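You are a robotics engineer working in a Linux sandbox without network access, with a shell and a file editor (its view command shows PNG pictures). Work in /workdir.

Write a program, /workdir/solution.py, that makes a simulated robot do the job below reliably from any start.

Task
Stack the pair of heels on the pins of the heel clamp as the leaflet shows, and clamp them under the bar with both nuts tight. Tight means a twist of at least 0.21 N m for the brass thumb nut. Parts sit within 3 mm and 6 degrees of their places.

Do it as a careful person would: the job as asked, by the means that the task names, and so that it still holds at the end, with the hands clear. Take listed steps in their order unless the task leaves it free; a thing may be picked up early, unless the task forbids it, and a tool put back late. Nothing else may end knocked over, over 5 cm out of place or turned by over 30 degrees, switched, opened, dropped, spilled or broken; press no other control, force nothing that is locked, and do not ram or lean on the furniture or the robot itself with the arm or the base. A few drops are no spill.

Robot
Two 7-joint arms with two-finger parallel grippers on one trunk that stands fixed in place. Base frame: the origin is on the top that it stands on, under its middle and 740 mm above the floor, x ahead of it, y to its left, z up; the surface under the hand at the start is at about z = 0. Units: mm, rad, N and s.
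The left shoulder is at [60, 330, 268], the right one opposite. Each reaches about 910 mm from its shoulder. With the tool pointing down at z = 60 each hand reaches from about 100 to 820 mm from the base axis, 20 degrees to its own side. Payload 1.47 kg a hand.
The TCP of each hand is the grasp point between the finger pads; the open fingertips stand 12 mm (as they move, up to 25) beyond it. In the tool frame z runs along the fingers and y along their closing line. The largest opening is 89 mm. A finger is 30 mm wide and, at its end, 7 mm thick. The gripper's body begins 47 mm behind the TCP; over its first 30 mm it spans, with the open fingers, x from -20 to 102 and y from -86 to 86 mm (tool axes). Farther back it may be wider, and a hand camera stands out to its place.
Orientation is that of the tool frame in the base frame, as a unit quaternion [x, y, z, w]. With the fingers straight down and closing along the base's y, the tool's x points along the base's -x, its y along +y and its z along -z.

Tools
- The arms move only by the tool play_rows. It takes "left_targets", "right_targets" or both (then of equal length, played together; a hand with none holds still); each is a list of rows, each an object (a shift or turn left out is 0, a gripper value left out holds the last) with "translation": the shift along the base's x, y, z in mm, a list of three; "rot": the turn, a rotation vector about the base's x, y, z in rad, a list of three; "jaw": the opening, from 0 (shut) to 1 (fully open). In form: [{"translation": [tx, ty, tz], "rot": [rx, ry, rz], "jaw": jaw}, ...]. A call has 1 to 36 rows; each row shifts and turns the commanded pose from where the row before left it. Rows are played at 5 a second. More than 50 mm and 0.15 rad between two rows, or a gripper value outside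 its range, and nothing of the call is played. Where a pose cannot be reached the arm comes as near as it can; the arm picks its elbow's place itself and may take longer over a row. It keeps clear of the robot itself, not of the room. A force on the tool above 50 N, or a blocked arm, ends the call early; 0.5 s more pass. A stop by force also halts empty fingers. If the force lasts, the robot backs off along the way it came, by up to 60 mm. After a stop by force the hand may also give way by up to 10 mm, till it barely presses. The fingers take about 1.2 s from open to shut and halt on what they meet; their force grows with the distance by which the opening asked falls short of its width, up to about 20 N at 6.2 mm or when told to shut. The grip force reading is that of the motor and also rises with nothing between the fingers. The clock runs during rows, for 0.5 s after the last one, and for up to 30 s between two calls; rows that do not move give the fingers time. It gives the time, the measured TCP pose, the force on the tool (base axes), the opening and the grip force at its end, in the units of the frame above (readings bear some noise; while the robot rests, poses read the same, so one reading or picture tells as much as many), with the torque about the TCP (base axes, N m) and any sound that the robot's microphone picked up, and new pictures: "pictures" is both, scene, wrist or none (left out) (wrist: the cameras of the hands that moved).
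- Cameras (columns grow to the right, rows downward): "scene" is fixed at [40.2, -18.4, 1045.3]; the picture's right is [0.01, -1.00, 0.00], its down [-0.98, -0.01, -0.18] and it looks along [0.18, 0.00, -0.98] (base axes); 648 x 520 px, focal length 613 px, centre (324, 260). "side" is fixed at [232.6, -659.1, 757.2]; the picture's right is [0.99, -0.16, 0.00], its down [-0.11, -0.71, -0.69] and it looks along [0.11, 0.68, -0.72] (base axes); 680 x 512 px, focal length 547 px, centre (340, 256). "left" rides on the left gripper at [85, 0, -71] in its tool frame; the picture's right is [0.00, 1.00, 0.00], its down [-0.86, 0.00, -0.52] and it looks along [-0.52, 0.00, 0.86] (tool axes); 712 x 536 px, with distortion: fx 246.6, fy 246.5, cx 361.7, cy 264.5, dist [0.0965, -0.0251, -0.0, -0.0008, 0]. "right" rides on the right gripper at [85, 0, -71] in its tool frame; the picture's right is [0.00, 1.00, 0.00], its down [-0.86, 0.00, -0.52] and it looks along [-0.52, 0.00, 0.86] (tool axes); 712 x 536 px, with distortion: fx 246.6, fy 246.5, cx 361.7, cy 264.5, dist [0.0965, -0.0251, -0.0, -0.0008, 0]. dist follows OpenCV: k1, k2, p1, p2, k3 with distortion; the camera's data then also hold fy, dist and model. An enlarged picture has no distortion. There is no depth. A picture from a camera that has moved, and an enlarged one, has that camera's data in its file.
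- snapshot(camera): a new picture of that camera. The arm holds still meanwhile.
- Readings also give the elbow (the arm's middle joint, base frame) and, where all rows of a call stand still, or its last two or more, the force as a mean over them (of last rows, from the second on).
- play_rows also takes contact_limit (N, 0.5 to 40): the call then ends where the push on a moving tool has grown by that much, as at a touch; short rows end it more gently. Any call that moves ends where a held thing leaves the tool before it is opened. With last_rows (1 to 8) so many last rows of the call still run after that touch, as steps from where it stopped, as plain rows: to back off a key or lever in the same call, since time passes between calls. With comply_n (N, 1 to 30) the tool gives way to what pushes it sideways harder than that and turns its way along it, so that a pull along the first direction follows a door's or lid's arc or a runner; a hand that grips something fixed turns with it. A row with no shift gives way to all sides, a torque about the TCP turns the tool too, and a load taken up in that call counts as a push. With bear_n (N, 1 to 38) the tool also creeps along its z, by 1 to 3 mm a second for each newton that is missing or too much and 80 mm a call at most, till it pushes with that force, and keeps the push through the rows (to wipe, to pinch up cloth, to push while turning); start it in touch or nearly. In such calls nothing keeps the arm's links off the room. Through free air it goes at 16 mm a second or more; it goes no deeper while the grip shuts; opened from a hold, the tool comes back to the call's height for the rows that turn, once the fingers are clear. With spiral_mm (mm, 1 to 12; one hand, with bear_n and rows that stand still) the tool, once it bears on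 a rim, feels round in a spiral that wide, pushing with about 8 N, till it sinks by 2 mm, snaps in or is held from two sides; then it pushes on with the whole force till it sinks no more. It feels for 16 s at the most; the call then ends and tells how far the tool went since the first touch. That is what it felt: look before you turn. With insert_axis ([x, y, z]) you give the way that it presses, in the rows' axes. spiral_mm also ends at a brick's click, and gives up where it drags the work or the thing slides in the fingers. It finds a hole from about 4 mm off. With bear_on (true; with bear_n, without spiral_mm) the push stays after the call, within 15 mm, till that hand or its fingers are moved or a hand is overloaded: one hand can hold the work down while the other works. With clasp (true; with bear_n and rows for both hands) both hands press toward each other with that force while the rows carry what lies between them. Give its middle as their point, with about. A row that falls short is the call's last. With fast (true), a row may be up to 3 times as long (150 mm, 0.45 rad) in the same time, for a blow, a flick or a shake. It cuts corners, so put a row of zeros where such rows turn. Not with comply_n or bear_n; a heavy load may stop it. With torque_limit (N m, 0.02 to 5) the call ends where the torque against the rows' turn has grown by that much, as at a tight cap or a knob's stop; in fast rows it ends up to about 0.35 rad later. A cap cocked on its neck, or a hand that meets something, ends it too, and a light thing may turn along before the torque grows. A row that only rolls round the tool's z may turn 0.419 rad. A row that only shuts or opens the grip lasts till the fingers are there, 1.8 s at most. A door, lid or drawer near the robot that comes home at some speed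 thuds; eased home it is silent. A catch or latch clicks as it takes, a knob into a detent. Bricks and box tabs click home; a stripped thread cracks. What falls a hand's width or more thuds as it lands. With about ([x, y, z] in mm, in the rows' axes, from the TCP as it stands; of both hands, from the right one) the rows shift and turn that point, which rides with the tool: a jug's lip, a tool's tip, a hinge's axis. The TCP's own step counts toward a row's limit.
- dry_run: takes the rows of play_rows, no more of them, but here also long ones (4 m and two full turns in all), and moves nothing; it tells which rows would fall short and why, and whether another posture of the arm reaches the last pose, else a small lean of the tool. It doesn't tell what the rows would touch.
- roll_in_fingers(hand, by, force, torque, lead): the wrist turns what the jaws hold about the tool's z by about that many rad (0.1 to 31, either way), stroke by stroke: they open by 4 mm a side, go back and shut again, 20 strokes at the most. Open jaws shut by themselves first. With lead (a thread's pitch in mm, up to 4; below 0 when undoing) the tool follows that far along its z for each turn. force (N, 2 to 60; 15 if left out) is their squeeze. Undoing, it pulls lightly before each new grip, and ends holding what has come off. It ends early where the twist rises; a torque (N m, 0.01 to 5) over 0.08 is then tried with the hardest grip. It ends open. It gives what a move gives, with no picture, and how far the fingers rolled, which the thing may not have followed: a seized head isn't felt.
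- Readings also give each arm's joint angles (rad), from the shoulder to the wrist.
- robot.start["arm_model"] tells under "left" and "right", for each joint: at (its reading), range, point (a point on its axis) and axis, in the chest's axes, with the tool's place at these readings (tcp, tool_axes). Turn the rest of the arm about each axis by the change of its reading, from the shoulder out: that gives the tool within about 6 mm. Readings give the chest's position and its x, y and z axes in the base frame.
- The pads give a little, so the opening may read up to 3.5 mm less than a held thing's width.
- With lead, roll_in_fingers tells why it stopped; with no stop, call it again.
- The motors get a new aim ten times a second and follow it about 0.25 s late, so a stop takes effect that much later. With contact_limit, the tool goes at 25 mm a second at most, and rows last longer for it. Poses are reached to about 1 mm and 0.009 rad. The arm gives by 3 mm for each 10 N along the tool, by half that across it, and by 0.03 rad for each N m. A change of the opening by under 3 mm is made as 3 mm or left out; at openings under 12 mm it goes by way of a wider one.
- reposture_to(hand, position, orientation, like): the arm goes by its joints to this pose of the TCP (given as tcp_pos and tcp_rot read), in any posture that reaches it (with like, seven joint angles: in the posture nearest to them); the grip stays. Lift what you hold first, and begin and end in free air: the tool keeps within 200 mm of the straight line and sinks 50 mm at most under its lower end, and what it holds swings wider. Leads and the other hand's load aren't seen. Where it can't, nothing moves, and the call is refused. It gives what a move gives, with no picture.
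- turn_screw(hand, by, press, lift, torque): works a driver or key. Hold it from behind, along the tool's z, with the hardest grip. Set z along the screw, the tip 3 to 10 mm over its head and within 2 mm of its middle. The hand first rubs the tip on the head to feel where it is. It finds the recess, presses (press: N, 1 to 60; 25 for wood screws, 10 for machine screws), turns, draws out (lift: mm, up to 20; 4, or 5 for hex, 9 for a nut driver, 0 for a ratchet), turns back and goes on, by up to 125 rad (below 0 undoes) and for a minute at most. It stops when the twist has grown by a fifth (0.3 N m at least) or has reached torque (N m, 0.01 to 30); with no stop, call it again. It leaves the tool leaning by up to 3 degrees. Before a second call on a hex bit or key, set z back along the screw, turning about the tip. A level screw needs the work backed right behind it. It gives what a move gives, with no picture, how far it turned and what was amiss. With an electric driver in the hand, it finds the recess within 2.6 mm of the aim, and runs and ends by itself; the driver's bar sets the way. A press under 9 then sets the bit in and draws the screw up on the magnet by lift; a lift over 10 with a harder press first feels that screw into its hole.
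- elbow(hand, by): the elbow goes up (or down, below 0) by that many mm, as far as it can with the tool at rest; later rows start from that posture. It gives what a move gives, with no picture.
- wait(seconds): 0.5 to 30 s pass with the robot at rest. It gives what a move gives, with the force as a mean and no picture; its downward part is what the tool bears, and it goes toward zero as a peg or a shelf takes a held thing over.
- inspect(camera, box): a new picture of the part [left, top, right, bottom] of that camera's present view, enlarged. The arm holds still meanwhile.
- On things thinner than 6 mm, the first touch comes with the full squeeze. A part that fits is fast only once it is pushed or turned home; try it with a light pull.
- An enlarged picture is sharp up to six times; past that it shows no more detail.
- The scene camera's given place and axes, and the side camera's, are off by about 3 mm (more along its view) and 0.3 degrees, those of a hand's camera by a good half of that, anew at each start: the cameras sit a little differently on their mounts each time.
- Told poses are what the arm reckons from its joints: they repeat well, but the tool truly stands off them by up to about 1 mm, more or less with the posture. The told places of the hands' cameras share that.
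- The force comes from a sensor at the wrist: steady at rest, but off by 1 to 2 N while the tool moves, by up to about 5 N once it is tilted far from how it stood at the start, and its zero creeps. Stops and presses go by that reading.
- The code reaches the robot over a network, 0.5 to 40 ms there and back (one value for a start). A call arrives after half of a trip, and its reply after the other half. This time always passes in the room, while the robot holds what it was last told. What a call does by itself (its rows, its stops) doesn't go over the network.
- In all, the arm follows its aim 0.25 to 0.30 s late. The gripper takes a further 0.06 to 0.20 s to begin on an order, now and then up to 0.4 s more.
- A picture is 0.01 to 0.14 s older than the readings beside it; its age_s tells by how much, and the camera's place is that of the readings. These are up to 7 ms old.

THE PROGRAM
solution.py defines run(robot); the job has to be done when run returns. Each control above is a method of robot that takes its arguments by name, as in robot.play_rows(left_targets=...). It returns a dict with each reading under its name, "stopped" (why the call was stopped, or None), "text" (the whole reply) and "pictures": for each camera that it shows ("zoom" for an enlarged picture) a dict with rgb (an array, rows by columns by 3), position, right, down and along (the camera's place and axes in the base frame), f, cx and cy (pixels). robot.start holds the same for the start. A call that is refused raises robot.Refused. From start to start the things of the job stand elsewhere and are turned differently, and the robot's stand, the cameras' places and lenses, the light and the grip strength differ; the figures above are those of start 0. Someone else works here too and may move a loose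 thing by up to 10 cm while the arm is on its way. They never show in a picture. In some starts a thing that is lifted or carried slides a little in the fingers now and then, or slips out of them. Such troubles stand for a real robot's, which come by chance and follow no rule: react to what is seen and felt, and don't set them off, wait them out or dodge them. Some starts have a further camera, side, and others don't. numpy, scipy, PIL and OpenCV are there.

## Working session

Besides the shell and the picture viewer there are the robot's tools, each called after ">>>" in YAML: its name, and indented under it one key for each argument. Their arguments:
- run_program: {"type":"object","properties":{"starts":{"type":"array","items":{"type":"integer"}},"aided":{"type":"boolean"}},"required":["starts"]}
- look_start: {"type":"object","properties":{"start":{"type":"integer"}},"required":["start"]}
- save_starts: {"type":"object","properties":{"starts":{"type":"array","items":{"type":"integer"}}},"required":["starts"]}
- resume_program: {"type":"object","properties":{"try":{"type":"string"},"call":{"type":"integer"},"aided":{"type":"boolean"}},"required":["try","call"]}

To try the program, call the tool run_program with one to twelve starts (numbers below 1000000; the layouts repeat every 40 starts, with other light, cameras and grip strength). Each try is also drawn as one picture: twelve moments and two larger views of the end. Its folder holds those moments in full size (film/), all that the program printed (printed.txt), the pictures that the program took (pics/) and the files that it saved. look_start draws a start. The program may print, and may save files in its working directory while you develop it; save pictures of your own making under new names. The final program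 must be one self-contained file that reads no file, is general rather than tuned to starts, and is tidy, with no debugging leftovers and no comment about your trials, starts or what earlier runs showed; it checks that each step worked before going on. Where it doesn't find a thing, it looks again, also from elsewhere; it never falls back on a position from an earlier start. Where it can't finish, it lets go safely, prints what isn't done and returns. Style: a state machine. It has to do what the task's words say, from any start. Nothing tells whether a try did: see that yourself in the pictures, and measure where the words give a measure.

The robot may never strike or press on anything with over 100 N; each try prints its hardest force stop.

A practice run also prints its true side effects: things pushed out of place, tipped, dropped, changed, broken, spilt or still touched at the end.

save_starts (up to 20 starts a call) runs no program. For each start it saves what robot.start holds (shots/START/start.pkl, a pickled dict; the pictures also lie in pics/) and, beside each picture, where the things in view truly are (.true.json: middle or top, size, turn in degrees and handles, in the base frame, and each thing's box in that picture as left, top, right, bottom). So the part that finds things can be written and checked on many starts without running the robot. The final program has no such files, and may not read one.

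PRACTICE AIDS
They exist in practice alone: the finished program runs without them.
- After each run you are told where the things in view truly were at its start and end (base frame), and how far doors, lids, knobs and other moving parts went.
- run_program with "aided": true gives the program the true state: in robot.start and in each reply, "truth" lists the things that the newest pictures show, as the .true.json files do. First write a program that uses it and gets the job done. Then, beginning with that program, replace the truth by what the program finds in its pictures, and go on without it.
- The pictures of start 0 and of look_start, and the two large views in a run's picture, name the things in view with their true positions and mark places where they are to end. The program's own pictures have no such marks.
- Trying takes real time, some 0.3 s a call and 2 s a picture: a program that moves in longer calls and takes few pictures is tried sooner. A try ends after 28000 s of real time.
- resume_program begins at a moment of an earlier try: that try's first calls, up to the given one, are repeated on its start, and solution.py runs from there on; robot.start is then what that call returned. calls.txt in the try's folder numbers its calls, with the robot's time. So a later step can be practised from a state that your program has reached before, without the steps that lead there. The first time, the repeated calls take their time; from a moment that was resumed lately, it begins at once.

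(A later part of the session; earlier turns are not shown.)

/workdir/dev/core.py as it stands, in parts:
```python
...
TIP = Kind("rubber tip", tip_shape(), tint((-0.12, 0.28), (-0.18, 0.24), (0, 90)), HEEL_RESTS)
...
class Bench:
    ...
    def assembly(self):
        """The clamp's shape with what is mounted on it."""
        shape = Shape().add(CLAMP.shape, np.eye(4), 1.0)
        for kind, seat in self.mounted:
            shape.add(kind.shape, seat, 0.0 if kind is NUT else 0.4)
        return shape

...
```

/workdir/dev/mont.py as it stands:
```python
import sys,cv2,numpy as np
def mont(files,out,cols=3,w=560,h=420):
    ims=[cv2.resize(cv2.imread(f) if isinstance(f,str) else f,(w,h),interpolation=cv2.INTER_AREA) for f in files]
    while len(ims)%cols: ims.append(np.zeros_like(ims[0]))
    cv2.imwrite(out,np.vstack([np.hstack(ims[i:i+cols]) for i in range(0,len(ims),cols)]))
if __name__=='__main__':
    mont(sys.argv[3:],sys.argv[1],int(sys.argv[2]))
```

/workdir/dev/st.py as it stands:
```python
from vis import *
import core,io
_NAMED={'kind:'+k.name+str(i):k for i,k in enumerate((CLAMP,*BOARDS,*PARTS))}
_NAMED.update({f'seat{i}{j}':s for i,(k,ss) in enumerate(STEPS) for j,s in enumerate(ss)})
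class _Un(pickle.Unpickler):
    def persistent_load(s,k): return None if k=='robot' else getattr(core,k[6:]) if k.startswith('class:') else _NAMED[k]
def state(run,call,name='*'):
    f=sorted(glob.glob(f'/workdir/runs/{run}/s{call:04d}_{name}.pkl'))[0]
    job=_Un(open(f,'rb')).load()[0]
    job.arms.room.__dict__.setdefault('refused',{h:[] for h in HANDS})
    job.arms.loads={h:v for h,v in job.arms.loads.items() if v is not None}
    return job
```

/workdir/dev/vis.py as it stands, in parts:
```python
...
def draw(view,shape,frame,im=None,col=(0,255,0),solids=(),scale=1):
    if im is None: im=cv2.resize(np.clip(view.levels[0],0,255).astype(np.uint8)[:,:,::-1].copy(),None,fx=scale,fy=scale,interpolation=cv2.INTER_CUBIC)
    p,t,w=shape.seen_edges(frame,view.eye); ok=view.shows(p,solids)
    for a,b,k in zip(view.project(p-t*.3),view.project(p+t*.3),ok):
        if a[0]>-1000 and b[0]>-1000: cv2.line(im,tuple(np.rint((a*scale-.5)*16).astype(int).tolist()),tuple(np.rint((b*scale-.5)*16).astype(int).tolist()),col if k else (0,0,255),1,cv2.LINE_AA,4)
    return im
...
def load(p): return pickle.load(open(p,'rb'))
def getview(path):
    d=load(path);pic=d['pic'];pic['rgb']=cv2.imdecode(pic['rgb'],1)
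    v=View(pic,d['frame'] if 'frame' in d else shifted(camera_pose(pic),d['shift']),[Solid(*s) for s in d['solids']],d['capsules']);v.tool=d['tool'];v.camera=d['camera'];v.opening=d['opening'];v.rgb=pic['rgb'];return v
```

View /workdir/view/a.png

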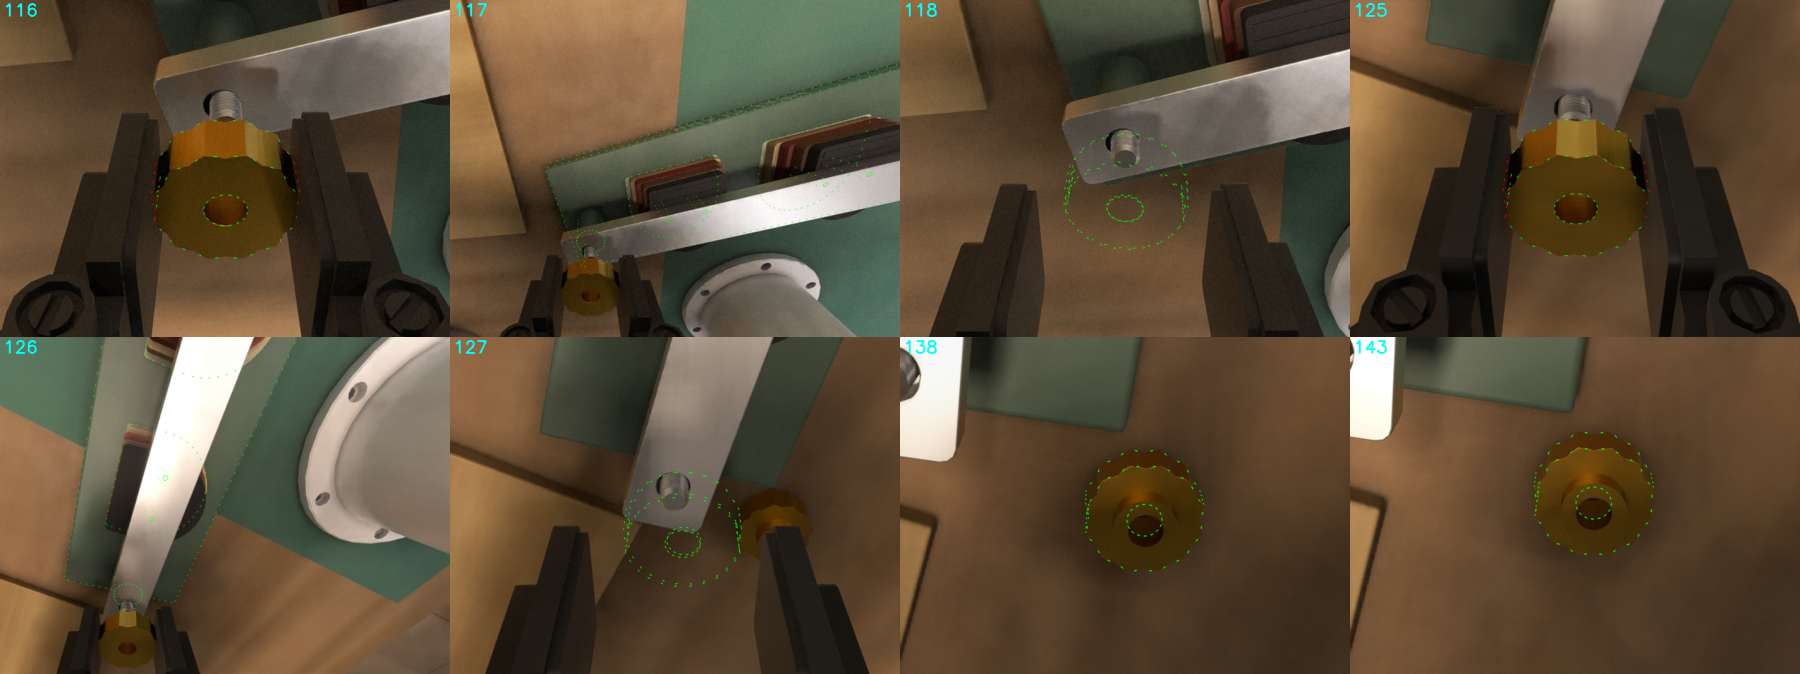

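```bash
cd /workdir; grep "fit assembly" runs/027_start164/log.txt | cut -c1-130 | head -40; ls runs/027_start164 | grep -v pkl; cat runs/027_start164/printed.txt | tail -30 | cut -c1-300; cat dev/truth.py | head -30
```

```text
   fit assembly v[7] [ 212.82 -369.03    0.42   99.8     0.02] sup0.42 seen0.96 moved[-0.08 -1.83  0.42] 0.80
   fit assembly v[7] [ 214.7  -380.43    0.22   99.66    0.01] sup0.26 seen0.99 moved[-0.6  -1.23  0.22] 0.66
   fit assembly v[7] [ 228.35 -338.38    0.31   99.66    0.01] sup0.26 seen0.85 moved[-1.35  0.02  0.31] 0.66
   fit assembly v[7] [ 189.73 -387.32    0.15   10.29    0.01] sup0.21 seen0.90 moved[-1.57 -0.92  0.15] 1.71
   fit assembly v[14] [ 196.99 -282.32    0.87  100.07    0.04] sup0.81 seen1.00 moved[ 0.89 -2.72  0.87] 1.07
   fit assembly v[14] [ 196.99 -282.33    0.87  100.07    0.04] sup0.81 seen1.00 moved[0.89 1.27 0.87] 1.93
   fit assembly v[14] [ 255.99 -255.69   -0.26   90.77    0.01] sup0.18 seen1.00 moved[ 0.49 -0.09 -0.26] 0.77
   fit assembly v[14] [ 263.97 -429.92   -0.26  125.55    0.  ] sup0.16 seen0.92 moved[ 1.27  0.88 -0.26] 0.45
   fit assembly v[14] [ 484.85 -285.7    -0.17   98.65    0.  ] sup0.26 seen0.25 moved[ 1.35  1.1  -0.17] 0.35
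   fit assembly v[14] [ 277.55 -256.26    0.21   90.69    0.02] sup0.21 seen1.00 moved[ 0.45 -0.66  0.21] 0.69
   fit assembly v[14] [ 473.98 -270.15    0.17  -89.69    0.  ] sup0.30 seen0.46 moved[ 2.48 -0.95  0.17] 0.31
   fit assembly v[14] [ 471.83 -227.84   -0.05  -87.37    0.01] sup0.30 seen0.48 moved[ 0.33  0.56 -0.05] 2.63
   fit assembly v[14] [ 278.44 -318.19    1.27   89.95    0.  ] sup0.24 seen1.00 moved[1.34 1.41 1.27] 0.05
   fit assembly v[14] [ 253.74 -325.48   -1.12  -89.83    0.01] sup0.18 seen1.00 moved[-1.76  1.32 -1.12] 0.17
   fit assembly v[15] [ 197.26 -282.7     0.74   99.85    0.29] sup0.79 seen1.00 moved[ 0.27 -0.38 -0.14] 0.33
   fit assembly v[15] [ 197.22 -282.67    0.63   99.76    0.47] sup0.79 seen1.00 moved[-0.04  0.03 -0.11] 0.20
   fit assembly v[29] [ 197.08 -285.87    0.32   99.62    0.38] sup0.81 seen0.93 moved[-0.13 -3.2  -0.31] 0.20
   fit assembly v[31] [ 197.11 -286.13    0.49   99.68    0.33] sup0.81 seen0.74 moved[ 0.03 -0.26  0.17] 0.13
   fit assembly v[36] [ 198.21 -285.23   -1.2    99.73    0.38] sup0.78 seen0.95 moved[ 1.09  0.9  -1.69] 0.07
   fit assembly v[38] [ 197.13 -285.71   -0.97   99.63    0.41] sup0.72 seen0.75 moved[-1.08 -0.48  0.23] 0.12
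   fit assembly v[40] [ 197.11 -285.96    0.08   99.53    0.41] sup0.73 seen0.77 moved[-0.02 -0.25  1.05] 0.10
   fit assembly v[49] [ 197.34 -285.89    0.23   99.56    0.42] sup0.70 seen0.95 moved[0.23 0.07 0.15] 0.04
   fit assembly v[51] [ 197.23 -286.18    0.2    99.53    0.4 ] sup0.69 seen0.80 moved[-0.11 -0.29 -0.03] 0.10
   fit assembly v[60] [ 197.17 -285.99   -0.57   99.69    0.41] sup0.75 seen0.96 moved[-0.06  0.19 -0.77] 0.17
   fit assembly v[62] [ 197.   -286.09   -0.22   99.67    0.4 ] sup0.74 seen0.82 moved[-0.17 -0.1   0.36] 0.03
   fit assembly v[67] [ 197.17 -285.82   -0.37   99.63    0.46] sup0.70 seen0.96 moved[ 0.17  0.27 -0.16] 0.07
   fit assembly v[69] [ 197.37 -286.1     0.34   99.53    0.46] sup0.72 seen0.83 moved[ 0.2  -0.28  0.71] 0.11
   fit assembly v[74] [ 197.19 -286.08   -0.36   99.63    0.48] sup0.74 seen0.96 moved[-0.18  0.02 -0.7 ] 0.13
   fit assembly v[76] [ 197.26 -286.26   -0.34   99.51    0.48] sup0.72 seen0.84 moved[ 0.07 -0.18  0.02] 0.11
   fit assembly v[80] [ 190.56 -242.15   96.86   99.93    0.96] sup0.92 seen0.86 moved[1.29 0.42 0.31] 0.69
   fit assembly v[80] [ 190.57 -242.15   96.87   99.93    0.98] sup0.93 seen0.86 moved[0.01 0.   0.01] 0.02
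   fit assembly v[81] [ 196.76 -283.83    0.06   99.47    0.58] sup0.69 seen0.95 moved[-0.5   2.42  0.4 ] 0.19
   fit assembly v[82] [ 190.14 -240.84   46.51   99.57    0.47] sup0.88 seen0.86 moved[0.12 0.03 0.13] 0.15
   fit assembly v[82] [ 190.08 -240.83   46.44   99.54    0.41] sup0.86 seen0.89 moved[-0.06  0.   -0.06] 0.07
   fit assembly v[83] [ 197.81 -284.43   -0.09   99.45    0.65] sup0.73 seen0.87 moved[ 1.05 -0.6  -0.15] 0.11
   fit assembly v[87] [ 205.23 -327.5    96.     99.38    0.96] sup0.93 seen0.88 moved[0.52 0.27 0.25] 0.53
   fit assembly v[87] [ 205.22 -327.49   95.99   99.39    0.94] sup0.94 seen0.88 moved[-0.01  0.   -0.01] 0.02
   fit assembly v[88] [ 197.97 -284.43    0.36   99.54    0.73] sup0.70 seen0.95 moved[ 0.16 -0.    0.45] 0.13
   fit assembly v[89] [ 205.66 -328.1    47.45   99.32    0.7 ] sup0.82 seen0.89 moved[0.14 0.05 0.16] 0.13
   fit assembly v[89] [ 205.64 -328.09   47.43   99.31    0.68] sup0.82 seen0.89 moved[-0.02  0.01 -0.02] 0.03
calls.txt
film
film.png
log.txt
pics
printed.txt
solution.py
Setback: the medium lift is not where it was.
Setback: the rubber tip is not where it was let go.
Setback: reposture_to was refused: it found no way there; nothing moved.
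Setback: the thumb nut is not where it was let go.
Setback: the thumb nut is not where it was let go.
Setback: the thumb nut is not where it was.
Setback: the thumb nut is not where it was.
Setback: the thumb nut is not where it was.
Setback: the thumb nut is not where it was.
Setback: the thumb nut is not where it was.
Setback: the thumb nut is not where it was.
Setback: the thumb nut is not where it was.
Setback: the thumb nut is not where it was.
Setback: the thumb nut is not where it was.
Not done: 2 x thumb nut.
import json,glob,numpy as np
def truth(s):
    out=[]
    for c in ['scene','side','left','right']:
        try: T=json.load(open(f'/workdir/shots/{s}/pics/000_{c}.true.json'))['things']
        except FileNotFoundError: continue
        for t in T:
            if 'size' in t and not any(o['name']==t['name'] and o['centre']==t['centre'] for o in out): out.append(t)
    return out
if __name__=='__main__':
    sizes={}
    for s in range(40):
        T=truth(s)
        L=f'{s} n={len(T)} '
        for t in T:
            sizes.setdefault(t['name'],set()).add(tuple(t['size']))
            if t['name'] in('heel clamp','heel leaflet','clamp bar'): L+=f"{t['name'].split()[-1][:4]}{[int(x) for x in t['centre'][:2]]}@{int(t['yaw'])} "
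        for t in T:
            if t['tilt']: L+=f"| {t['name'].split()[0]} {t['name'].split()[-1]} t{t['tilt']} z{t['foot_top_z']} "
        print(L)
    print(sizes)
```

```bash
cd /workdir; cat src/d_vision.py
```

```text
# --------------------------------------------------------------------------- vision

class Shape:
    """The edges of a thing and the solids that it fills, in its own frame."""

    def __init__(self, spacing=3.0):
        self.spacing = spacing
        self.solids = []
        self.edges = np.zeros((0, 4, 3))    # point, tangent and the normals of the two faces
        self.weights = np.zeros((0, 2))     # as a silhouette, and with both faces in view

    def line(self, start, end, one, two, weight=1.0, crease=0.4):
        start, end = np.array(start, float), np.array(end, float)
        count = max(1, int(round(norm(end - start) / self.spacing)))
        points = start + (end - start) * (np.arange(count)[:, None] + 0.5) / count
        rows = [(point, unit(end - start), one, two) for point in points]
        self.edges = np.concatenate([self.edges, rows])
        self.weights = np.concatenate([self.weights, [(weight, weight * crease)] * count])
        return self

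    def marking(self, outline, height, facing=UP, weight=1.0):
        """A figure drawn on a face, or the mouth of a hole."""
        for a, b in zip(outline, np.roll(outline, -1, 0)):
            self.line((*a, height), (*b, height), facing, facing, weight, 1.0)
        return self

    def prism(self, outline, bottom, top, weights=(1.0, 1.0, 1.0), core=None):
        """weights: of the lower rim, the upright edges and the upper rim; core: a convex outline within."""
        solid = Solid(outline, bottom, top)
        self.solids.append(solid if core is None else Solid(core, bottom, top))
        sides = solid.normals[:-2]
        for a, b, side, before in zip(outline, np.roll(outline, -1, 0), sides, np.roll(sides, 1, 0)):
            self.line((*a, bottom), (*b, bottom), side, -UP, weights[0])
            self.line((*a, bottom), (*a, top), side, before, weights[1], 0.0)
            self.line((*a, top), (*b, top), side, UP, weights[2])
        return self

    def add(self, shape, frame, weight):
        """Take in another shape."""
        edges = shape.edges @ frame[:3, :3].T
        edges[:, 0] += frame[:3, 3]
        self.edges = np.concatenate([self.edges, edges])
        self.weights = np.concatenate([self.weights, shape.weights * weight])
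        self.solids += shape.placed_solids(frame)
        return self

    def placed_solids(self, frame):
        return [solid.placed(frame) for solid in self.solids]

    def corners(self, frame=np.eye(4)):
        return apply(frame, np.vstack([solid.corners for solid in self.solids]))

    def seen_edges(self, frame, eye, most=1000):
        """Points, tangents and weights of the edges that the thing shows to an eye."""
        eye = apply(inverse(frame), eye)
        facing = np.einsum("nk,njk->nj", eye - self.edges[:, 0], self.edges[:, 2:]) > 0
        weights = np.where(facing.all(1), self.weights[:, 1], self.weights[:, 0]) * facing.any(1)
        kept = np.nonzero(weights)[0]
        kept = kept[np.linspace(0, len(kept) - 1, min(len(kept), most)).astype(int)]
        edges, weights = self.edges[kept], weights[kept]
        free = np.ones(len(edges), bool)
        for solid in self.solids if len(self.solids) > 1 else ():
            free &= ~solid.crossed(eye, edges[:, 0], -0.25)
        return apply(frame, edges[free, 0]), edges[free, 1] @ frame[:3, :3].T, weights[free]


def camera_pose(picture):
    return pose(picture["position"], np.column_stack([picture["right"], picture["down"], picture["along"]]))


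class View:
    """A picture, the pose of its camera and what stands in front of that camera."""

    def __init__(self, picture, frame, solids=(), capsules=None):
        self.levels = [np.asarray(picture["rgb"], np.float32)]
        for _ in range(4):
            self.levels.append(cv2.pyrDown(self.levels[-1]))
        self.levels[0] = cv2.GaussianBlur(self.levels[0], (0, 0), 0.7)
        self.size = np.array(self.levels[0].shape[1::-1])
        self.frame = frame
        self.focal = np.array([picture["f"], picture.get("fy", picture["f"])], float)
        self.centre = np.array([picture["cx"], picture["cy"]], float)
        self.distortion = picture.get("dist", (0.0,) * 5)
        self.solids, self.capsules = list(solids), capsules

    @property
    def eye(self):
        return self.frame[:3, 3]

    def project(self, points):
        """Pixel places of points; those behind the camera land far outside the picture."""
        local = (points - self.eye) @ self.frame[:3, :3]
        x, y = np.moveaxis(local[..., :2] / np.maximum(local[..., 2:], 1.0), -1, 0)
        k1, k2, p1, p2, k3 = self.distortion
        r2 = np.minimum(x * x + y * y, 2.9)
        scale = 1 + r2 * (k1 + r2 * (k2 + r2 * k3))
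        bent = np.stack([x * scale + 2 * p1 * x * y + p2 * (r2 + 2 * x * x),
                         y * scale + 2 * p2 * x * y + p1 * (r2 + 2 * y * y)], -1)
        return np.clip(self.centre + self.focal * bent, -1e4, 1e4)

    def frames(self, points, border=3):
        places = self.project(points)
        return ((places > border) & (places < self.size - border)).all(-1)

    def shows(self, points, solids=()):
        """Which points lie in the picture with nothing in front of them."""
        shown = self.frames(points)
        for solid in self.solids + list(solids):
            shown &= ~solid.crossed(self.eye, points, 0.3)
        if self.capsules is not None:
            a, b, radii = self.capsules
            shown &= (segment_distance(self.eye, points[:, None], a, b) > radii).all(1)
        return shown

    def pixel_size(self, point):
        return max((point - self.eye) @ self.frame[:3, 2], 30.0) / self.focal[0]

    def colours(self, points, step=0.0):
        """The colours at a two-dimensional array of points, blurred to suit a step in mm."""
        pixels = step / self.pixel_size(points.reshape(-1, 3).mean(0))
        level = int(np.clip(np.log2(max(pixels, 1.0)) + 0.3, 0, len(self.levels) - 1))
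        places = ((self.project(points) - 0.5) / 2 ** level).astype(np.float32)
        return cv2.remap(self.levels[level], places, None, cv2.INTER_LINEAR, borderMode=cv2.BORDER_REPLICATE)


def contrast_weight(contrast):
    """From 0 where the colour hardly changes to 1 at a plain edge."""
    return contrast ** 2 / (contrast ** 2 + 0.035 ** 2)


def edge_evidence(view, shape, frame, reach, solids):
    """For each edge point in view: its normal, and the offsets and strengths of the edges along that."""
    points, tangents, weights = shape.seen_edges(frame, view.eye)
    whole = weights.sum()
    normals = np.cross(tangents, unit(points - view.eye))
    shown = view.shows(points, solids) & (norm(normals) > 0.2)
    points, tangents, normals, weights = points[shown], tangents[shown], unit(normals[shown]), weights[shown]
    if not len(points):
        return None
    step = max(reach / 7, 0.8 * view.pixel_size(frame[:3, 3]))
    offsets = step * np.arange(-9, 10)
    lines = points[:, None] + offsets[:, None] * normals[:, None]
    along = min(1.5 * step, 1.0)
    colours = np.mean([view.colours(lines + k * along * tangents[:, None], step) for k in (-1, 0, 1)], 0)
    slopes = norm(colours[:, 2:] - colours[:, :-2])
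    before, here, after = slopes[:, :-2], slopes[:, 1:-1], slopes[:, 2:]
    peaks = (here > before) & (here >= after)
    places = offsets[2:-2] + step * np.where(peaks, (after - before) / (4 * here - 2 * after - 2 * before + 1e-6), 0)
    strengths = peaks * contrast_weight(here / (norm(colours[:, 2:-2]) + 60))
    strengths *= np.sqrt(here / (cv2.dilate(here, np.ones((1, 7))) + 1e-6))
    return points, normals, weights, places, strengths, step, weights.sum() / whole


@dataclass
class Fit:
    frame: np.ndarray
    support: float = 0.0        # the share of the edges in view that the picture bears out
    seen: float = 0.0           # the share of the edges that is in view


def fit(shape, guess, view, spread, reach=4.0, solids=(), axes=np.eye(3)):
    """Move a shape from a guess onto the edges in a picture.

    spread: how far it may well lie from the guess, along and about some axes."""
    frame, freedoms = guess, np.kron(np.eye(2), axes)
    stiffness = freedoms / np.array(spread, float) ** 2 @ freedoms.T
    finest = max(0.5, 1.6 * view.pixel_size(guess[:3, 3]))
    for reach in np.geomspace(max(reach, finest), finest, 2 + int(1.5 * np.log2(max(reach / finest, 1)))):
        evidence = edge_evidence(view, shape, frame, reach, solids)
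        if evidence is None:
            return Fit(frame)
        points, normals, weights, places, strengths, step, seen = evidence
        levers = np.column_stack([normals, np.cross(points - frame[:3, 3], normals)])
        strayed = np.r_[frame[:3, 3] - guess[:3, 3], rotation_vector(frame @ inverse(guess))]
        change = np.zeros(6)
        for width in np.maximum(np.linspace(0.55, 0.3, 4) * reach, step):
            shares = strengths * np.exp(-0.5 * ((places - (levers @ change)[:, None]) / width) ** 2)
            total = shares.sum(1)
            aims = (shares * places).sum(1) / (total + 1e-9)
            trust = weights * total / (total + 0.2) / (2 * width) ** 2
            information = levers.T * trust @ levers + stiffness
            change = np.linalg.solve(information, levers.T @ (trust * aims) - stiffness @ strayed)
        frame = shifted(turned(frame, change[3:], frame[:3, 3]), change[:3])
    support = weights @ shares.max(1) / weights.sum()
    return Fit(frame, support, seen)


def edge_maps(colours, count=12):
    """For each of some directions a map of how well each cell shows an edge with that normal."""
    gx, gy = (cv2.Sobel(colours, cv2.CV_32F, dx, 1 - dx, scale=0.25) for dx in (1, 0))
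    xx, yy, xy = (gx * gx).sum(2), (gy * gy).sum(2), (gx * gy).sum(2)
    size = np.sqrt(xx + yy)
    ridge = (size / (cv2.dilate(size, np.ones((3, 3))) + 1e-6)) ** 2
    scale = ridge * contrast_weight(0.6 * size / (norm(colours) + 60)) / (xx + yy + 1e-6)
    doubled = np.arange(count)[:, None, None] * 2 * np.pi / count
    return (scale * (np.cos(doubled) * (xx - yy) + np.sin(doubled) * 2 * xy)).astype(np.float32)


def level_grid(centre, cell, count):
    steps = np.arange(-count, count + 1) * cell
    return np.dstack([*np.meshgrid(centre[0] + steps, centre[1] + steps), np.full((len(steps),) * 2, centre[2])])


def cells_behind(view, points, centre, cell):
    """Where on a level grid about a centre some points appear, in cells."""
    rays = points - view.eye
    return (view.eye + rays * (centre[2] - view.eye[2]) / rays[:, 2:] - centre)[:, :2] / cell


def edge_scores(view, kind, rests, centre, cell, count):
    """For each resting pose and each cell of a grid: how well the picture shows a thing's edges there."""
    outlines = []
    for rest in rests:
        points, tangents, weights = kind.shape.seen_edges(shifted(rest, (*centre[:2], 0)), view.eye, 100)
        normals = np.cross(tangents, points - view.eye)
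        outlines.append((cells_behind(view, points, centre, cell), np.arctan2(normals[:, 1], normals[:, 0]), weights))
    half = int(min(max(np.abs(cells).max() for cells, _, _ in outlines), 150)) + 1
    ground = level_grid(centre, cell, count + half)
    maps = edge_maps(view.colours(ground, cell)) * view.frames(ground)
    windows = np.lib.stride_tricks.sliding_window_view(maps, (2 * count + 1,) * 2, axis=(1, 2))
    for cells, angles, weights in outlines:
        columns, rows = np.clip(np.rint(cells).astype(int) + half, 0, 2 * half).T
        shares = windows[np.rint(angles * len(maps) / np.pi).astype(int) % len(maps), rows, columns]
        yield np.tensordot((weights / weights.sum()).astype(np.float32), shares, 1)


def silhouette_scores(view, kind, rests, centre, cell, count):
    """Like edge_scores: how well a thing's colour fills its silhouette there, and nothing round that."""
    half = int(2 * kind.radius / cell)
    ground = level_grid(centre, cell, count + half)
    matches = (kind.tint(view.colours(ground, cell)) & view.frames(ground)).astype(np.float32)
    for rest in rests:
        inside = np.zeros((2 * half + 1,) * 2, np.float32)
        for solid in kind.shape.placed_solids(shifted(rest, (*centre[:2], 0))):
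            corners = np.rint(16 * (cells_behind(view, solid.corners, centre, cell) + half)).astype(np.int32)
            cv2.fillConvexPoly(inside, cv2.convexHull(corners), 1.0, shift=4)
        about = cv2.dilate(inside, np.ones((int(4.5 / cell) * 2 + 1,) * 2))
        within, near = (cv2.matchTemplate(matches, area, cv2.TM_CCORR) for area in (inside, about))
        yield within / (inside.sum() + 2.5 * (near - within))


def search(view, kind, centre, radius, cell, height=0.0, variants=1):
    """Slide a kind of thing, in each of its resting poses raised by a height, over a square about a centre.

    Gives (score, pose) for the best places, with a number of variants of the pose for each."""
    rests = [shifted(rest, UP * height) for rest in kind.rests]
    centre, count = np.r_[centre[:2], rests[0][2, 3] + 8.0], int(radius / cell)
    grid = level_grid(centre, cell, count)
    allowed = view.frames(grid).astype(np.float32)
    if kind.tint is not None:
        matches = kind.tint(view.colours(grid, cell)).astype(np.float32)
        allowed *= np.clip(2.5 * cv2.blur(matches, (max(int(16 / cell), 1),) * 2), 0, 1)
    if allowed.max() < 0.9:
        return []
    scores = np.array(list(kind.scores(view, kind, rests, centre, cell, count))) * allowed
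    best = scores.max(0)
    found = []
    for row, column in zip(*np.nonzero((best == cv2.dilate(best, np.ones((int(24 / cell),) * 2))) & (best > 0.15))):
        near = np.s_[max(row - 3, 0):row + 4, max(column - 3, 0):column + 4]
        near_scores = scores[:, *near].reshape(len(rests), -1)
        for k in np.argsort(-near_scores.max(1))[:variants]:
            x, y, _ = grid[near].reshape(-1, 3)[near_scores[k].argmax()]
            found.append((near_scores[k].max(), shifted(rests[k], (x, y, 0))))
    return sorted(found, key=lambda item: -item[0])
```

>>> save_starts:
  starts: [164]

```text
shots/164: start.pkl, pics/000_scene.true.json, pics/000_right.true.json, pics/000_left.true.json, pics/000_side.true.json
```

```bash
cd /workdir; grep "fit assembly" runs/027_start164/log.txt | cut -c1-130 | tail -12; grep "fit fingers" runs/027_start164/log.txt | cut -c1-150; cat dev/vis.py; cd dev; python3 - <<'EOF'
from st import *
job=state('027_start164',334,'insert');b=job.bench
F=load('/workdir/runs/027_start164/fits.pkl');ims=[]
for n in (115,117,124,126):
    v=getview(f'/workdir/runs/027_start164/v{n:03d}.pkl');im=v.rgb[:,:,::-1].copy()
    im=cv2.convertScaleAbs(im,alpha=1.5)
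    f=[x for x in F if x[1][-1]==n][-1][3]
    draw(v,b.assembly(),f,im);ims.append(im)
mont(ims,'/workdir/view/a.png',2,900,677)
EOF
```

```text
   fit assembly v[99] [ 205.95 -327.76   97.38   99.99    0.64] sup0.92 seen0.88 moved[0. 0. 0.] 0.02
   fit assembly v[100] [ 197.1  -285.89   -0.61   99.42    0.64] sup0.74 seen0.96 moved[-0.95 -1.3  -0.97] 0.14
   fit assembly v[101] [ 204.7  -329.73   46.84  100.08    0.64] sup0.86 seen0.88 moved[0.16 0.03 0.16] 0.17
   fit assembly v[101] [ 204.67 -329.73   46.8   100.05    0.61] sup0.85 seen0.89 moved[-0.04  0.   -0.04] 0.04
   fit assembly v[102] [ 197.03 -285.98    0.97   99.4     0.55] sup0.73 seen0.87 moved[-0.08 -0.09  1.58] 0.13
   fit assembly v[107] [ 196.75 -284.47   -0.13   99.51    0.54] sup0.63 seen0.24 moved[-0.27  1.51 -1.09] 0.12
   fit assembly v[108] [ 197.4  -284.17    0.56   99.43    0.54] sup0.74 seen0.65 moved[ 0.37  1.81 -0.41] 0.04
   fit assembly v[110] [ 197.41 -284.05   -0.3    99.82    0.54] sup0.65 seen0.26 moved[ 0.01  0.12 -0.86] 0.39
   fit assembly v[115] [ 196.88 -284.09   -0.74   99.5     0.57] sup0.66 seen0.92 moved[-0.52  0.08 -1.3 ] 0.10
   fit assembly v[117] [ 196.63 -284.32   -0.82   99.36    0.59] sup0.70 seen0.86 moved[-0.25 -0.23 -0.08] 0.15
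   fit assembly v[124] [ 196.71 -286.24   -0.58   99.57    0.53] sup0.60 seen0.63 moved[ 0.08 -1.91  0.24] 0.22
   fit assembly v[126] [ 196.53 -286.17   -0.83   99.8     0.51] sup0.60 seen0.56 moved[-0.18  0.06 -0.25] 0.24
   fit fingers v[5] [463.64 -30.27 308.79  80.47 179.99] sup0.95 seen1.00 moved[ 2.14  2.03 -2.91] 0.01
   fit fingers v[6] [  66.31 -730.22  315.92  -85.91  179.85] sup0.89 seen1.00 moved[-2.09  0.28  0.52] 0.21
import sys;sys.path.insert(0,'/workdir/dev')
from core import *
import pickle,time,glob
from truth import truth
from mont import mont
np.set_printoptions(precision=2,suppress=True,linewidth=170)
def draw(view,shape,frame,im=None,col=(0,255,0),solids=(),scale=1):
    if im is None: im=cv2.resize(np.clip(view.levels[0],0,255).astype(np.uint8)[:,:,::-1].copy(),None,fx=scale,fy=scale,interpolation=cv2.INTER_CUBIC)
    p,t,w=shape.seen_edges(frame,view.eye); ok=view.shows(p,solids)
    for a,b,k in zip(view.project(p-t*.3),view.project(p+t*.3),ok):
        if a[0]>-1000 and b[0]>-1000: cv2.line(im,tuple(np.rint((a*scale-.5)*16).astype(int).tolist()),tuple(np.rint((b*scale-.5)*16).astype(int).tolist()),col if k else (0,0,255),1,cv2.LINE_AA,4)
    return im
def show(f): return np.r_[f[:3,3],np.degrees(yaw_of(f)),np.degrees(tilt_of(f))]
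def load(p): return pickle.load(open(p,'rb'))
def getview(path):
    d=load(path);pic=d['pic'];pic['rgb']=cv2.imdecode(pic['rgb'],1)
    v=View(pic,d['frame'] if 'frame' in d else shifted(camera_pose(pic),d['shift']),[Solid(*s) for s in d['solids']],d['capsules']);v.tool=d['tool'];v.camera=d['camera'];v.opening=d['opening'];v.rgb=pic['rgb'];return v
```

View /workdir/view/a.png

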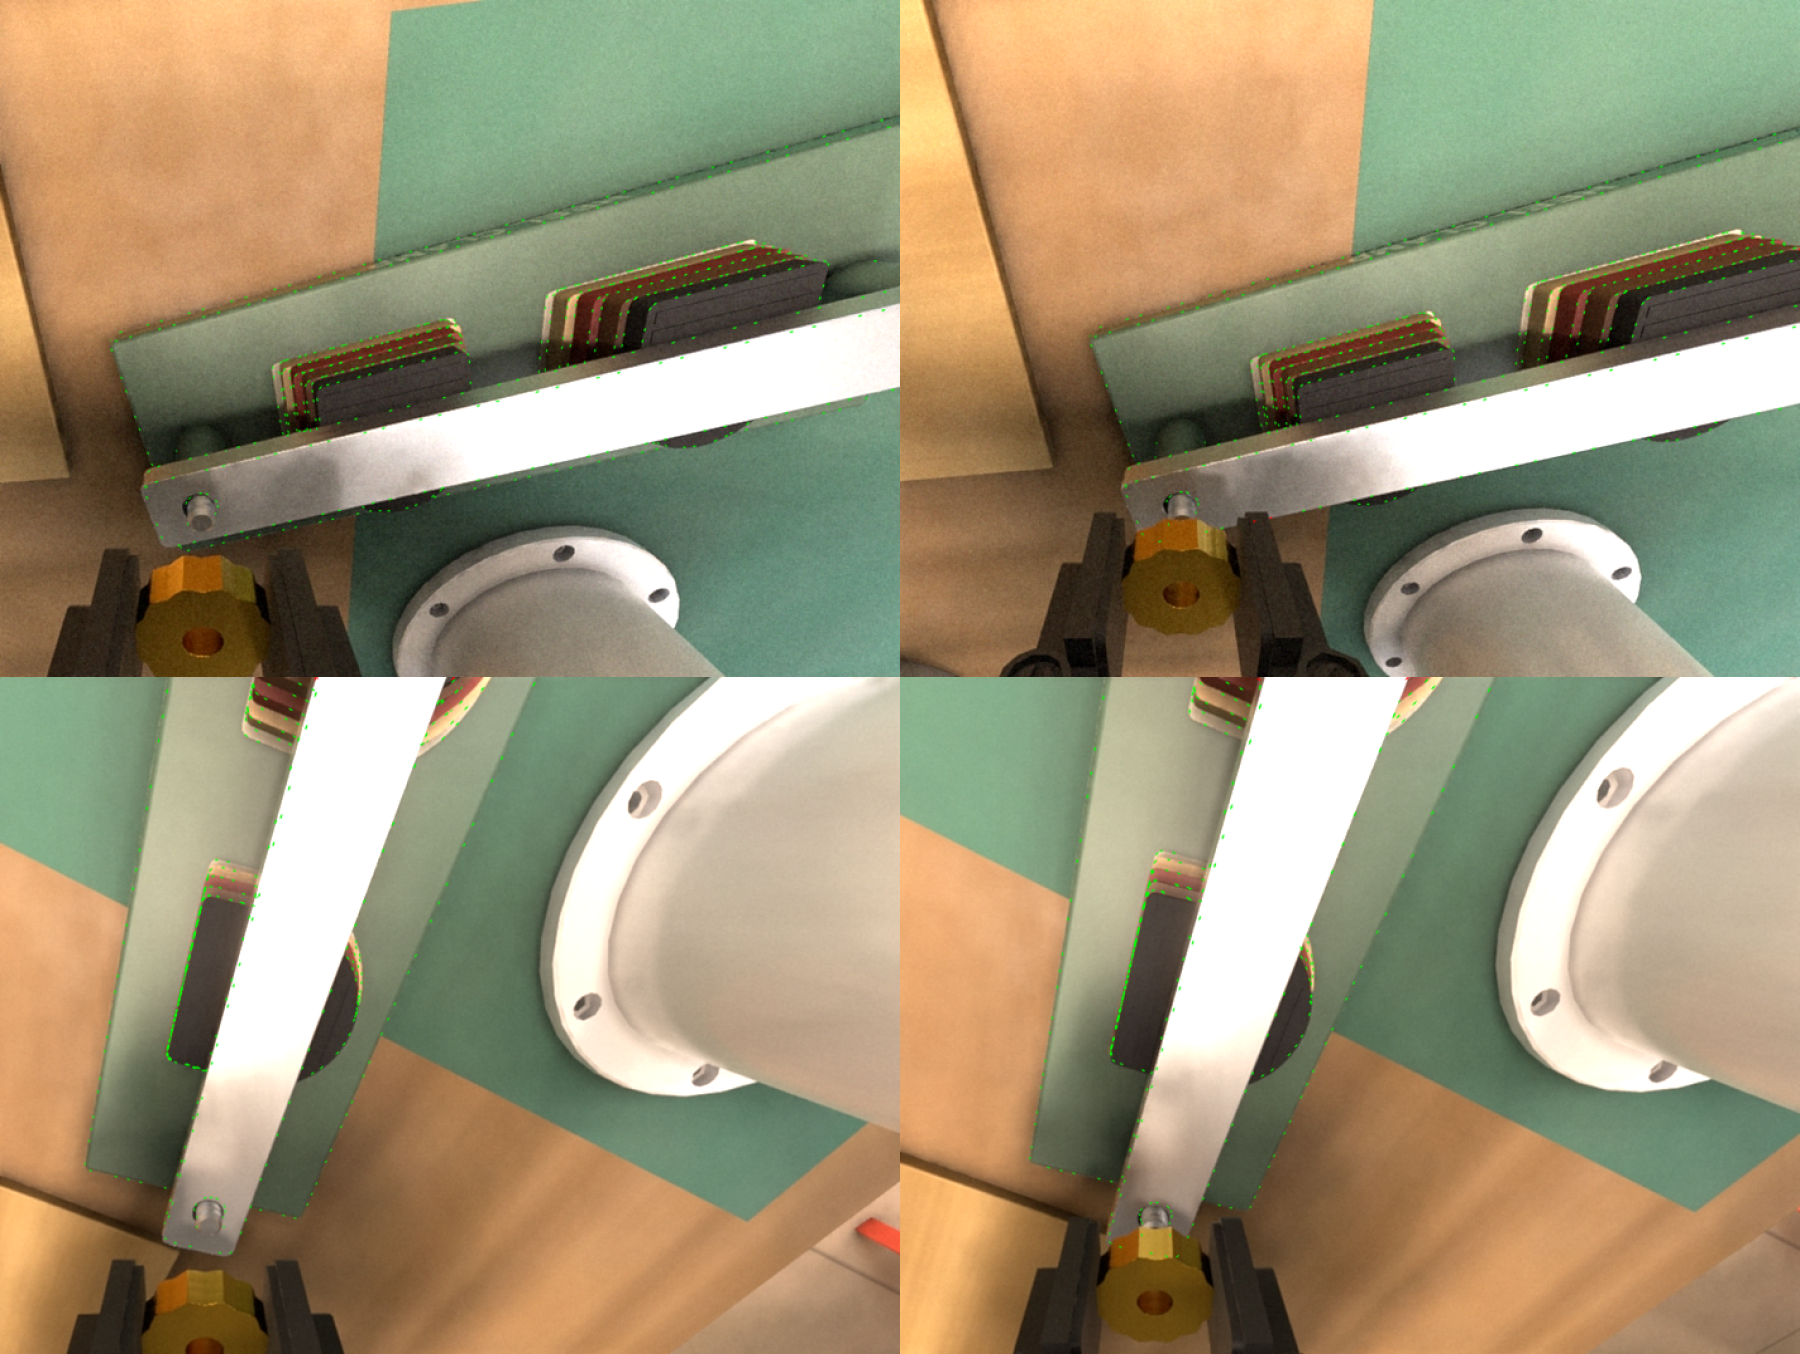

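```bash
cd /workdir; cat dev/ins.py; python3 dev/ins.py 027 "thumb nut" | cut -c1-200; python3 dev/ins.py 027 "rubber tip" | cut -c1-200;  awk '/== grasp c198/{f=1} f' runs/027_start179/log.txt | sed -n 4,48p | grep -v "fit assembly v\[8[1-5]\].*seen0.[0-9]* moved\[ *-\?0.0" | cut -c1-200
```

```text
import re,sys,glob,numpy as np
np.set_printoptions(precision=1,suppress=True,linewidth=170)
for d in sorted(glob.glob(f'/workdir/runs/{sys.argv[1]}_*')):
    L=open(d+'/log.txt').read().split('\n');out={}
    for i,l in enumerate(L):
        if l.startswith('== insert'):
            kind=l.split(' ',5)[5].strip();a,b=L[i+1],L[i+2]
            g=lambda s,k:np.array(re.search(k+r'\[([^\]]*)\]',s).group(1).replace(',',' ').split(),float)
            if 'contact' not in b:continue
            p0,p1,d_,F=g(a,'-> '),g(b,'-> '),g(b,' d'),g(b,' F')
            row=re.search(r'stopped in row (\d+)',b);n=re.search(r' n(\d+)',b).group(1)
            fail=L[i+4].startswith('!!')
            out.setdefault(kind,[]).append(f"{'FAIL' if fail else ''}{p1[2]-p0[2]-d_[2]-1.5:.1f}(r{row.group(1) if row else '-'}/{n} F{np.hypot(*F[:2]):.0f},{F[2]:.0f})")
    print(d[-8:]);[print('   ',k,*v) for k,v in out.items() if len(sys.argv)<3 or sys.argv[2] in k]
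start161
    thumb nut -0.2(r10/10 F1,-1) 2.5(r7/10 F1,-0)
start162
    thumb nut 0.3(r9/10 F1,-0) -0.5(r10/10 F0,0)
start164
    thumb nut 1.1(r10/10 F0,1) 1.1(r9/10 F1,-0)
start169
    thumb nut -0.3(r9/10 F1,0) -1.4(r10/10 F1,-3)
start171
start173
    thumb nut -1.1(r10/10 F0,-2) 1.0(r9/10 F1,-1)
start174
start176
    thumb nut 0.9(r9/10 F1,-3) -0.3(r10/10 F1,-0)
start179
start182
    thumb nut 0.0(r10/10 F1,-1) -1.9(r10/10 F1,-3)
start185
start194
    thumb nut 1.7(r9/10 F2,-3) 0.4(r10/10 F1,0)
start161
    rubber tip 1.5(r6/6 F0,1) 2.8(r6/6 F1,1)
start162
    rubber tip 0.5(r-/6 F1,5) 0.5(r6/6 F1,1)
start164
    rubber tip 1.3(r6/6 F0,1) 0.8(r-/6 F2,7) 2.5(r6/6 F0,0)
start169
    rubber tip 0.3(r-/6 F2,4) 0.4(r6/6 F1,0)
start171
    rubber tip 0.5(r-/6 F1,4)
start173
    rubber tip 1.0(r6/6 F0,1) 0.8(r-/6 F1,7)
start174
start176
    rubber tip -0.1(r-/6 F2,4) 0.4(r-/6 F2,7)
start179
    rubber tip 2.1(r6/6 F1,2)
start182
    rubber tip 4.3(r6/6 F0,0) -0.1(r-/6 F3,5)
start185
    rubber tip 0.2(r-/6 F1,4)
start194
    rubber tip 3.6(r6/6 F1,0) 2.6(r6/6 F1,1)
   c201 t314.8 play r n1 d[0. 0. 0.] r[0. 0. 0.] jaw0  -> [95.3, -429.7, 29.0] F[-0.5, 0.5, 0.6] T[-0.07, -0.06, -0.02] o42.2 g23.6 
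   c202 t315.6 play r n1 d[ 0.  0. 10.] r[ 0. -0.  0.]  -> [95.5, -429.8, 38.8] F[-0.4, 0.1, 0.0] T[-0.04, -0.06, -0.02] o42.2 g23.6 
   c203 t318.0 play r n9 d[ 17.17 -42.94  85.68] r[0. 0. 0.]  -> [112.2, -473.4, 124.3] F[-0.4, 0.4, -0.1] T[-0.06, -0.06, -0.02] o42.2 g23.8 
== carry c203 t318.0 cpu94 rubber tip 
   c204 t320.4 repo r   -> [245.8, -395.5, 141.9] F[-0.9, 0.9, 0.1] T[-0.13, -0.13, 0.06] o42.2 g23.1 
   c205 t322.2 repo r   -> [242.6, -205.8, 124.3] F[-0.9, 0.8, 0.8] T[-0.06, -0.13, 0.06] o42.2 g23.3 
== align c205 t322.2 cpu94 rubber tip 
   fit assembly v[81] [ 242.71 -206.4    96.12   -2.72    0.23] sup0.93 seen0.90 moved[0.15 0.43 0.13] 0.25
   fit rubber tip v[81] [ 242.71 -206.37   96.14   -2.73    0.23] sup0.93 seen0.88 moved[0.15 0.46 0.14] 0.2
   fit assembly v[82] [ 286.32 -208.11    0.34   -2.5     0.08] sup0.78 seen1.00 moved[-0.58  0.56  0.64] 0.15
   c208 t324.5 play r n4 d[ -0.51   0.1  -49.03] r[ 0.1 -0.3  0.2]  -> [241.8, -206.2, 74.7] F[-1.2, 0.7, 1.0] T[-0.03, -0.15, 0.08] o42.2 g23.6 
   fit assembly v[83] [ 242.   -206.98   45.78   -4.1     1.56] sup0.71 seen0.88 moved[-0.1   0.21  0.09] 1.37
   fit assembly v[83] [ 242.31 -201.27   41.79   -1.83    1.2 ] sup0.34 seen0.94 moved[-0.1  -0.63 -1.39] 1.24
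   fit assembly v[83] [ 242.48 -204.37   40.43   -3.11    0.18] sup0.42 seen0.97 moved[ 0.17 -3.11 -1.36] 1.67
   fit assembly v[83] [ 242.15 -215.8    49.12   -2.47    5.18] sup0.58 seen0.89 moved[ 0.3  -2.89 -0.77] 5.21
   fit assembly v[83] [ 242.2  -203.91   50.37   -2.3    18.9 ] sup0.56 seen0.65 moved[0.   0.62 1.23] 4.57
   fit assembly v[83] [ 242.02 -213.3    51.19   -2.39   16.03] sup0.67 seen0.67 moved[ 0.13 -1.36  0.48] 2.35
   fit assembly v[83] [ 242.6  -205.33   41.77   -1.05   10.69] sup0.42 seen0.93 moved[ 0.29 -1.88  0.55] 3.92
   fit assembly v[83] [ 241.92 -217.1    49.5    -2.36   25.37] sup0.28 seen0.90 moved[ 0.18 -1.38  1.57] 11.06
   fit rubber tip v[83] [ 242.   -206.98   45.78   -4.1     1.56] sup0.71 seen0.88 moved[-0.12 -0.21 -0.76] 2.3
   fit assembly v[84] [ 286.32 -208.69    0.13   -2.71    0.1 ] sup0.78 seen0.87 moved[-0.   -0.58 -0.21] 0.21
   c211 t327.0 play r n1 d[0.03 0.54 0.51] r[-1.5 -0.1  1.4]  -> [242.9, -204.8, 75.9] F[-0.5, 0.6, 1.1] T[-0.01, -0.1, 0.04] o42.2 g23.7 
   fit assembly v[85] [ 243.31 -200.98   40.65   -2.01    0.43] sup0.36 seen0.99 moved[ 0.14 -0.74 -2.86] 0.86
   fit assembly v[85] [ 243.09 -202.29   40.08   -2.5     0.9 ] sup0.41 seen0.99 moved[-0.22 -1.32 -0.57] 0.78
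   fit assembly v[85] [ 243.36 -208.13   47.33   -3.35   21.41] sup0.53 seen0.87 moved[ 0.25 -2.38 -1.03] 0.42
   fit assembly v[85] [ 243.52 -196.34   46.69   -3.12   16.31] sup0.38 seen0.83 moved[0.32 1.4  0.67] 2.03
   fit assembly v[85] [ 243.11 -211.97   51.53   -2.56   17.46] sup0.66 seen0.87 moved[ 0.15 -2.12 -1.5 ] 3.02
   fit assembly v[85] [ 243.53 -213.54   50.6    -2.6    18.49] sup0.68 seen0.83 moved[ 0.41 -1.57 -0.94] 1.03
```

```bash
cd /workdir/dev; python3 - <<'EOF'
from st import *
F=load('/workdir/runs/027_start179/fits.pkl');ims=[]
for n in (76,81,83,85):
    v=getview(f'/workdir/runs/027_start179/v{n:03d}.pkl');im=v.rgb[:,:,::-1].copy()
    im=cv2.convertScaleAbs(im,alpha=1.8)
    f=[x for x in F if x[1][-1]==n and x[0]=='rubber tip'][-1][3]
    draw(v,TIP.shape,f,im);ims.append(im)
v=getview(f'/workdir/runs/027_start164/v118.pkl');ims.append(cv2.convertScaleAbs(v.rgb[:,:,::-1].copy(),alpha=1.3)[100:368,180:536])
v=getview(f'/workdir/runs/027_start164/v114.pkl');ims.append(cv2.convertScaleAbs(v.rgb[:,:,::-1].copy(),alpha=1.3))
mont(ims,'/workdir/view/a.png',3,600,451)
EOF
```

```text
(no output)
```

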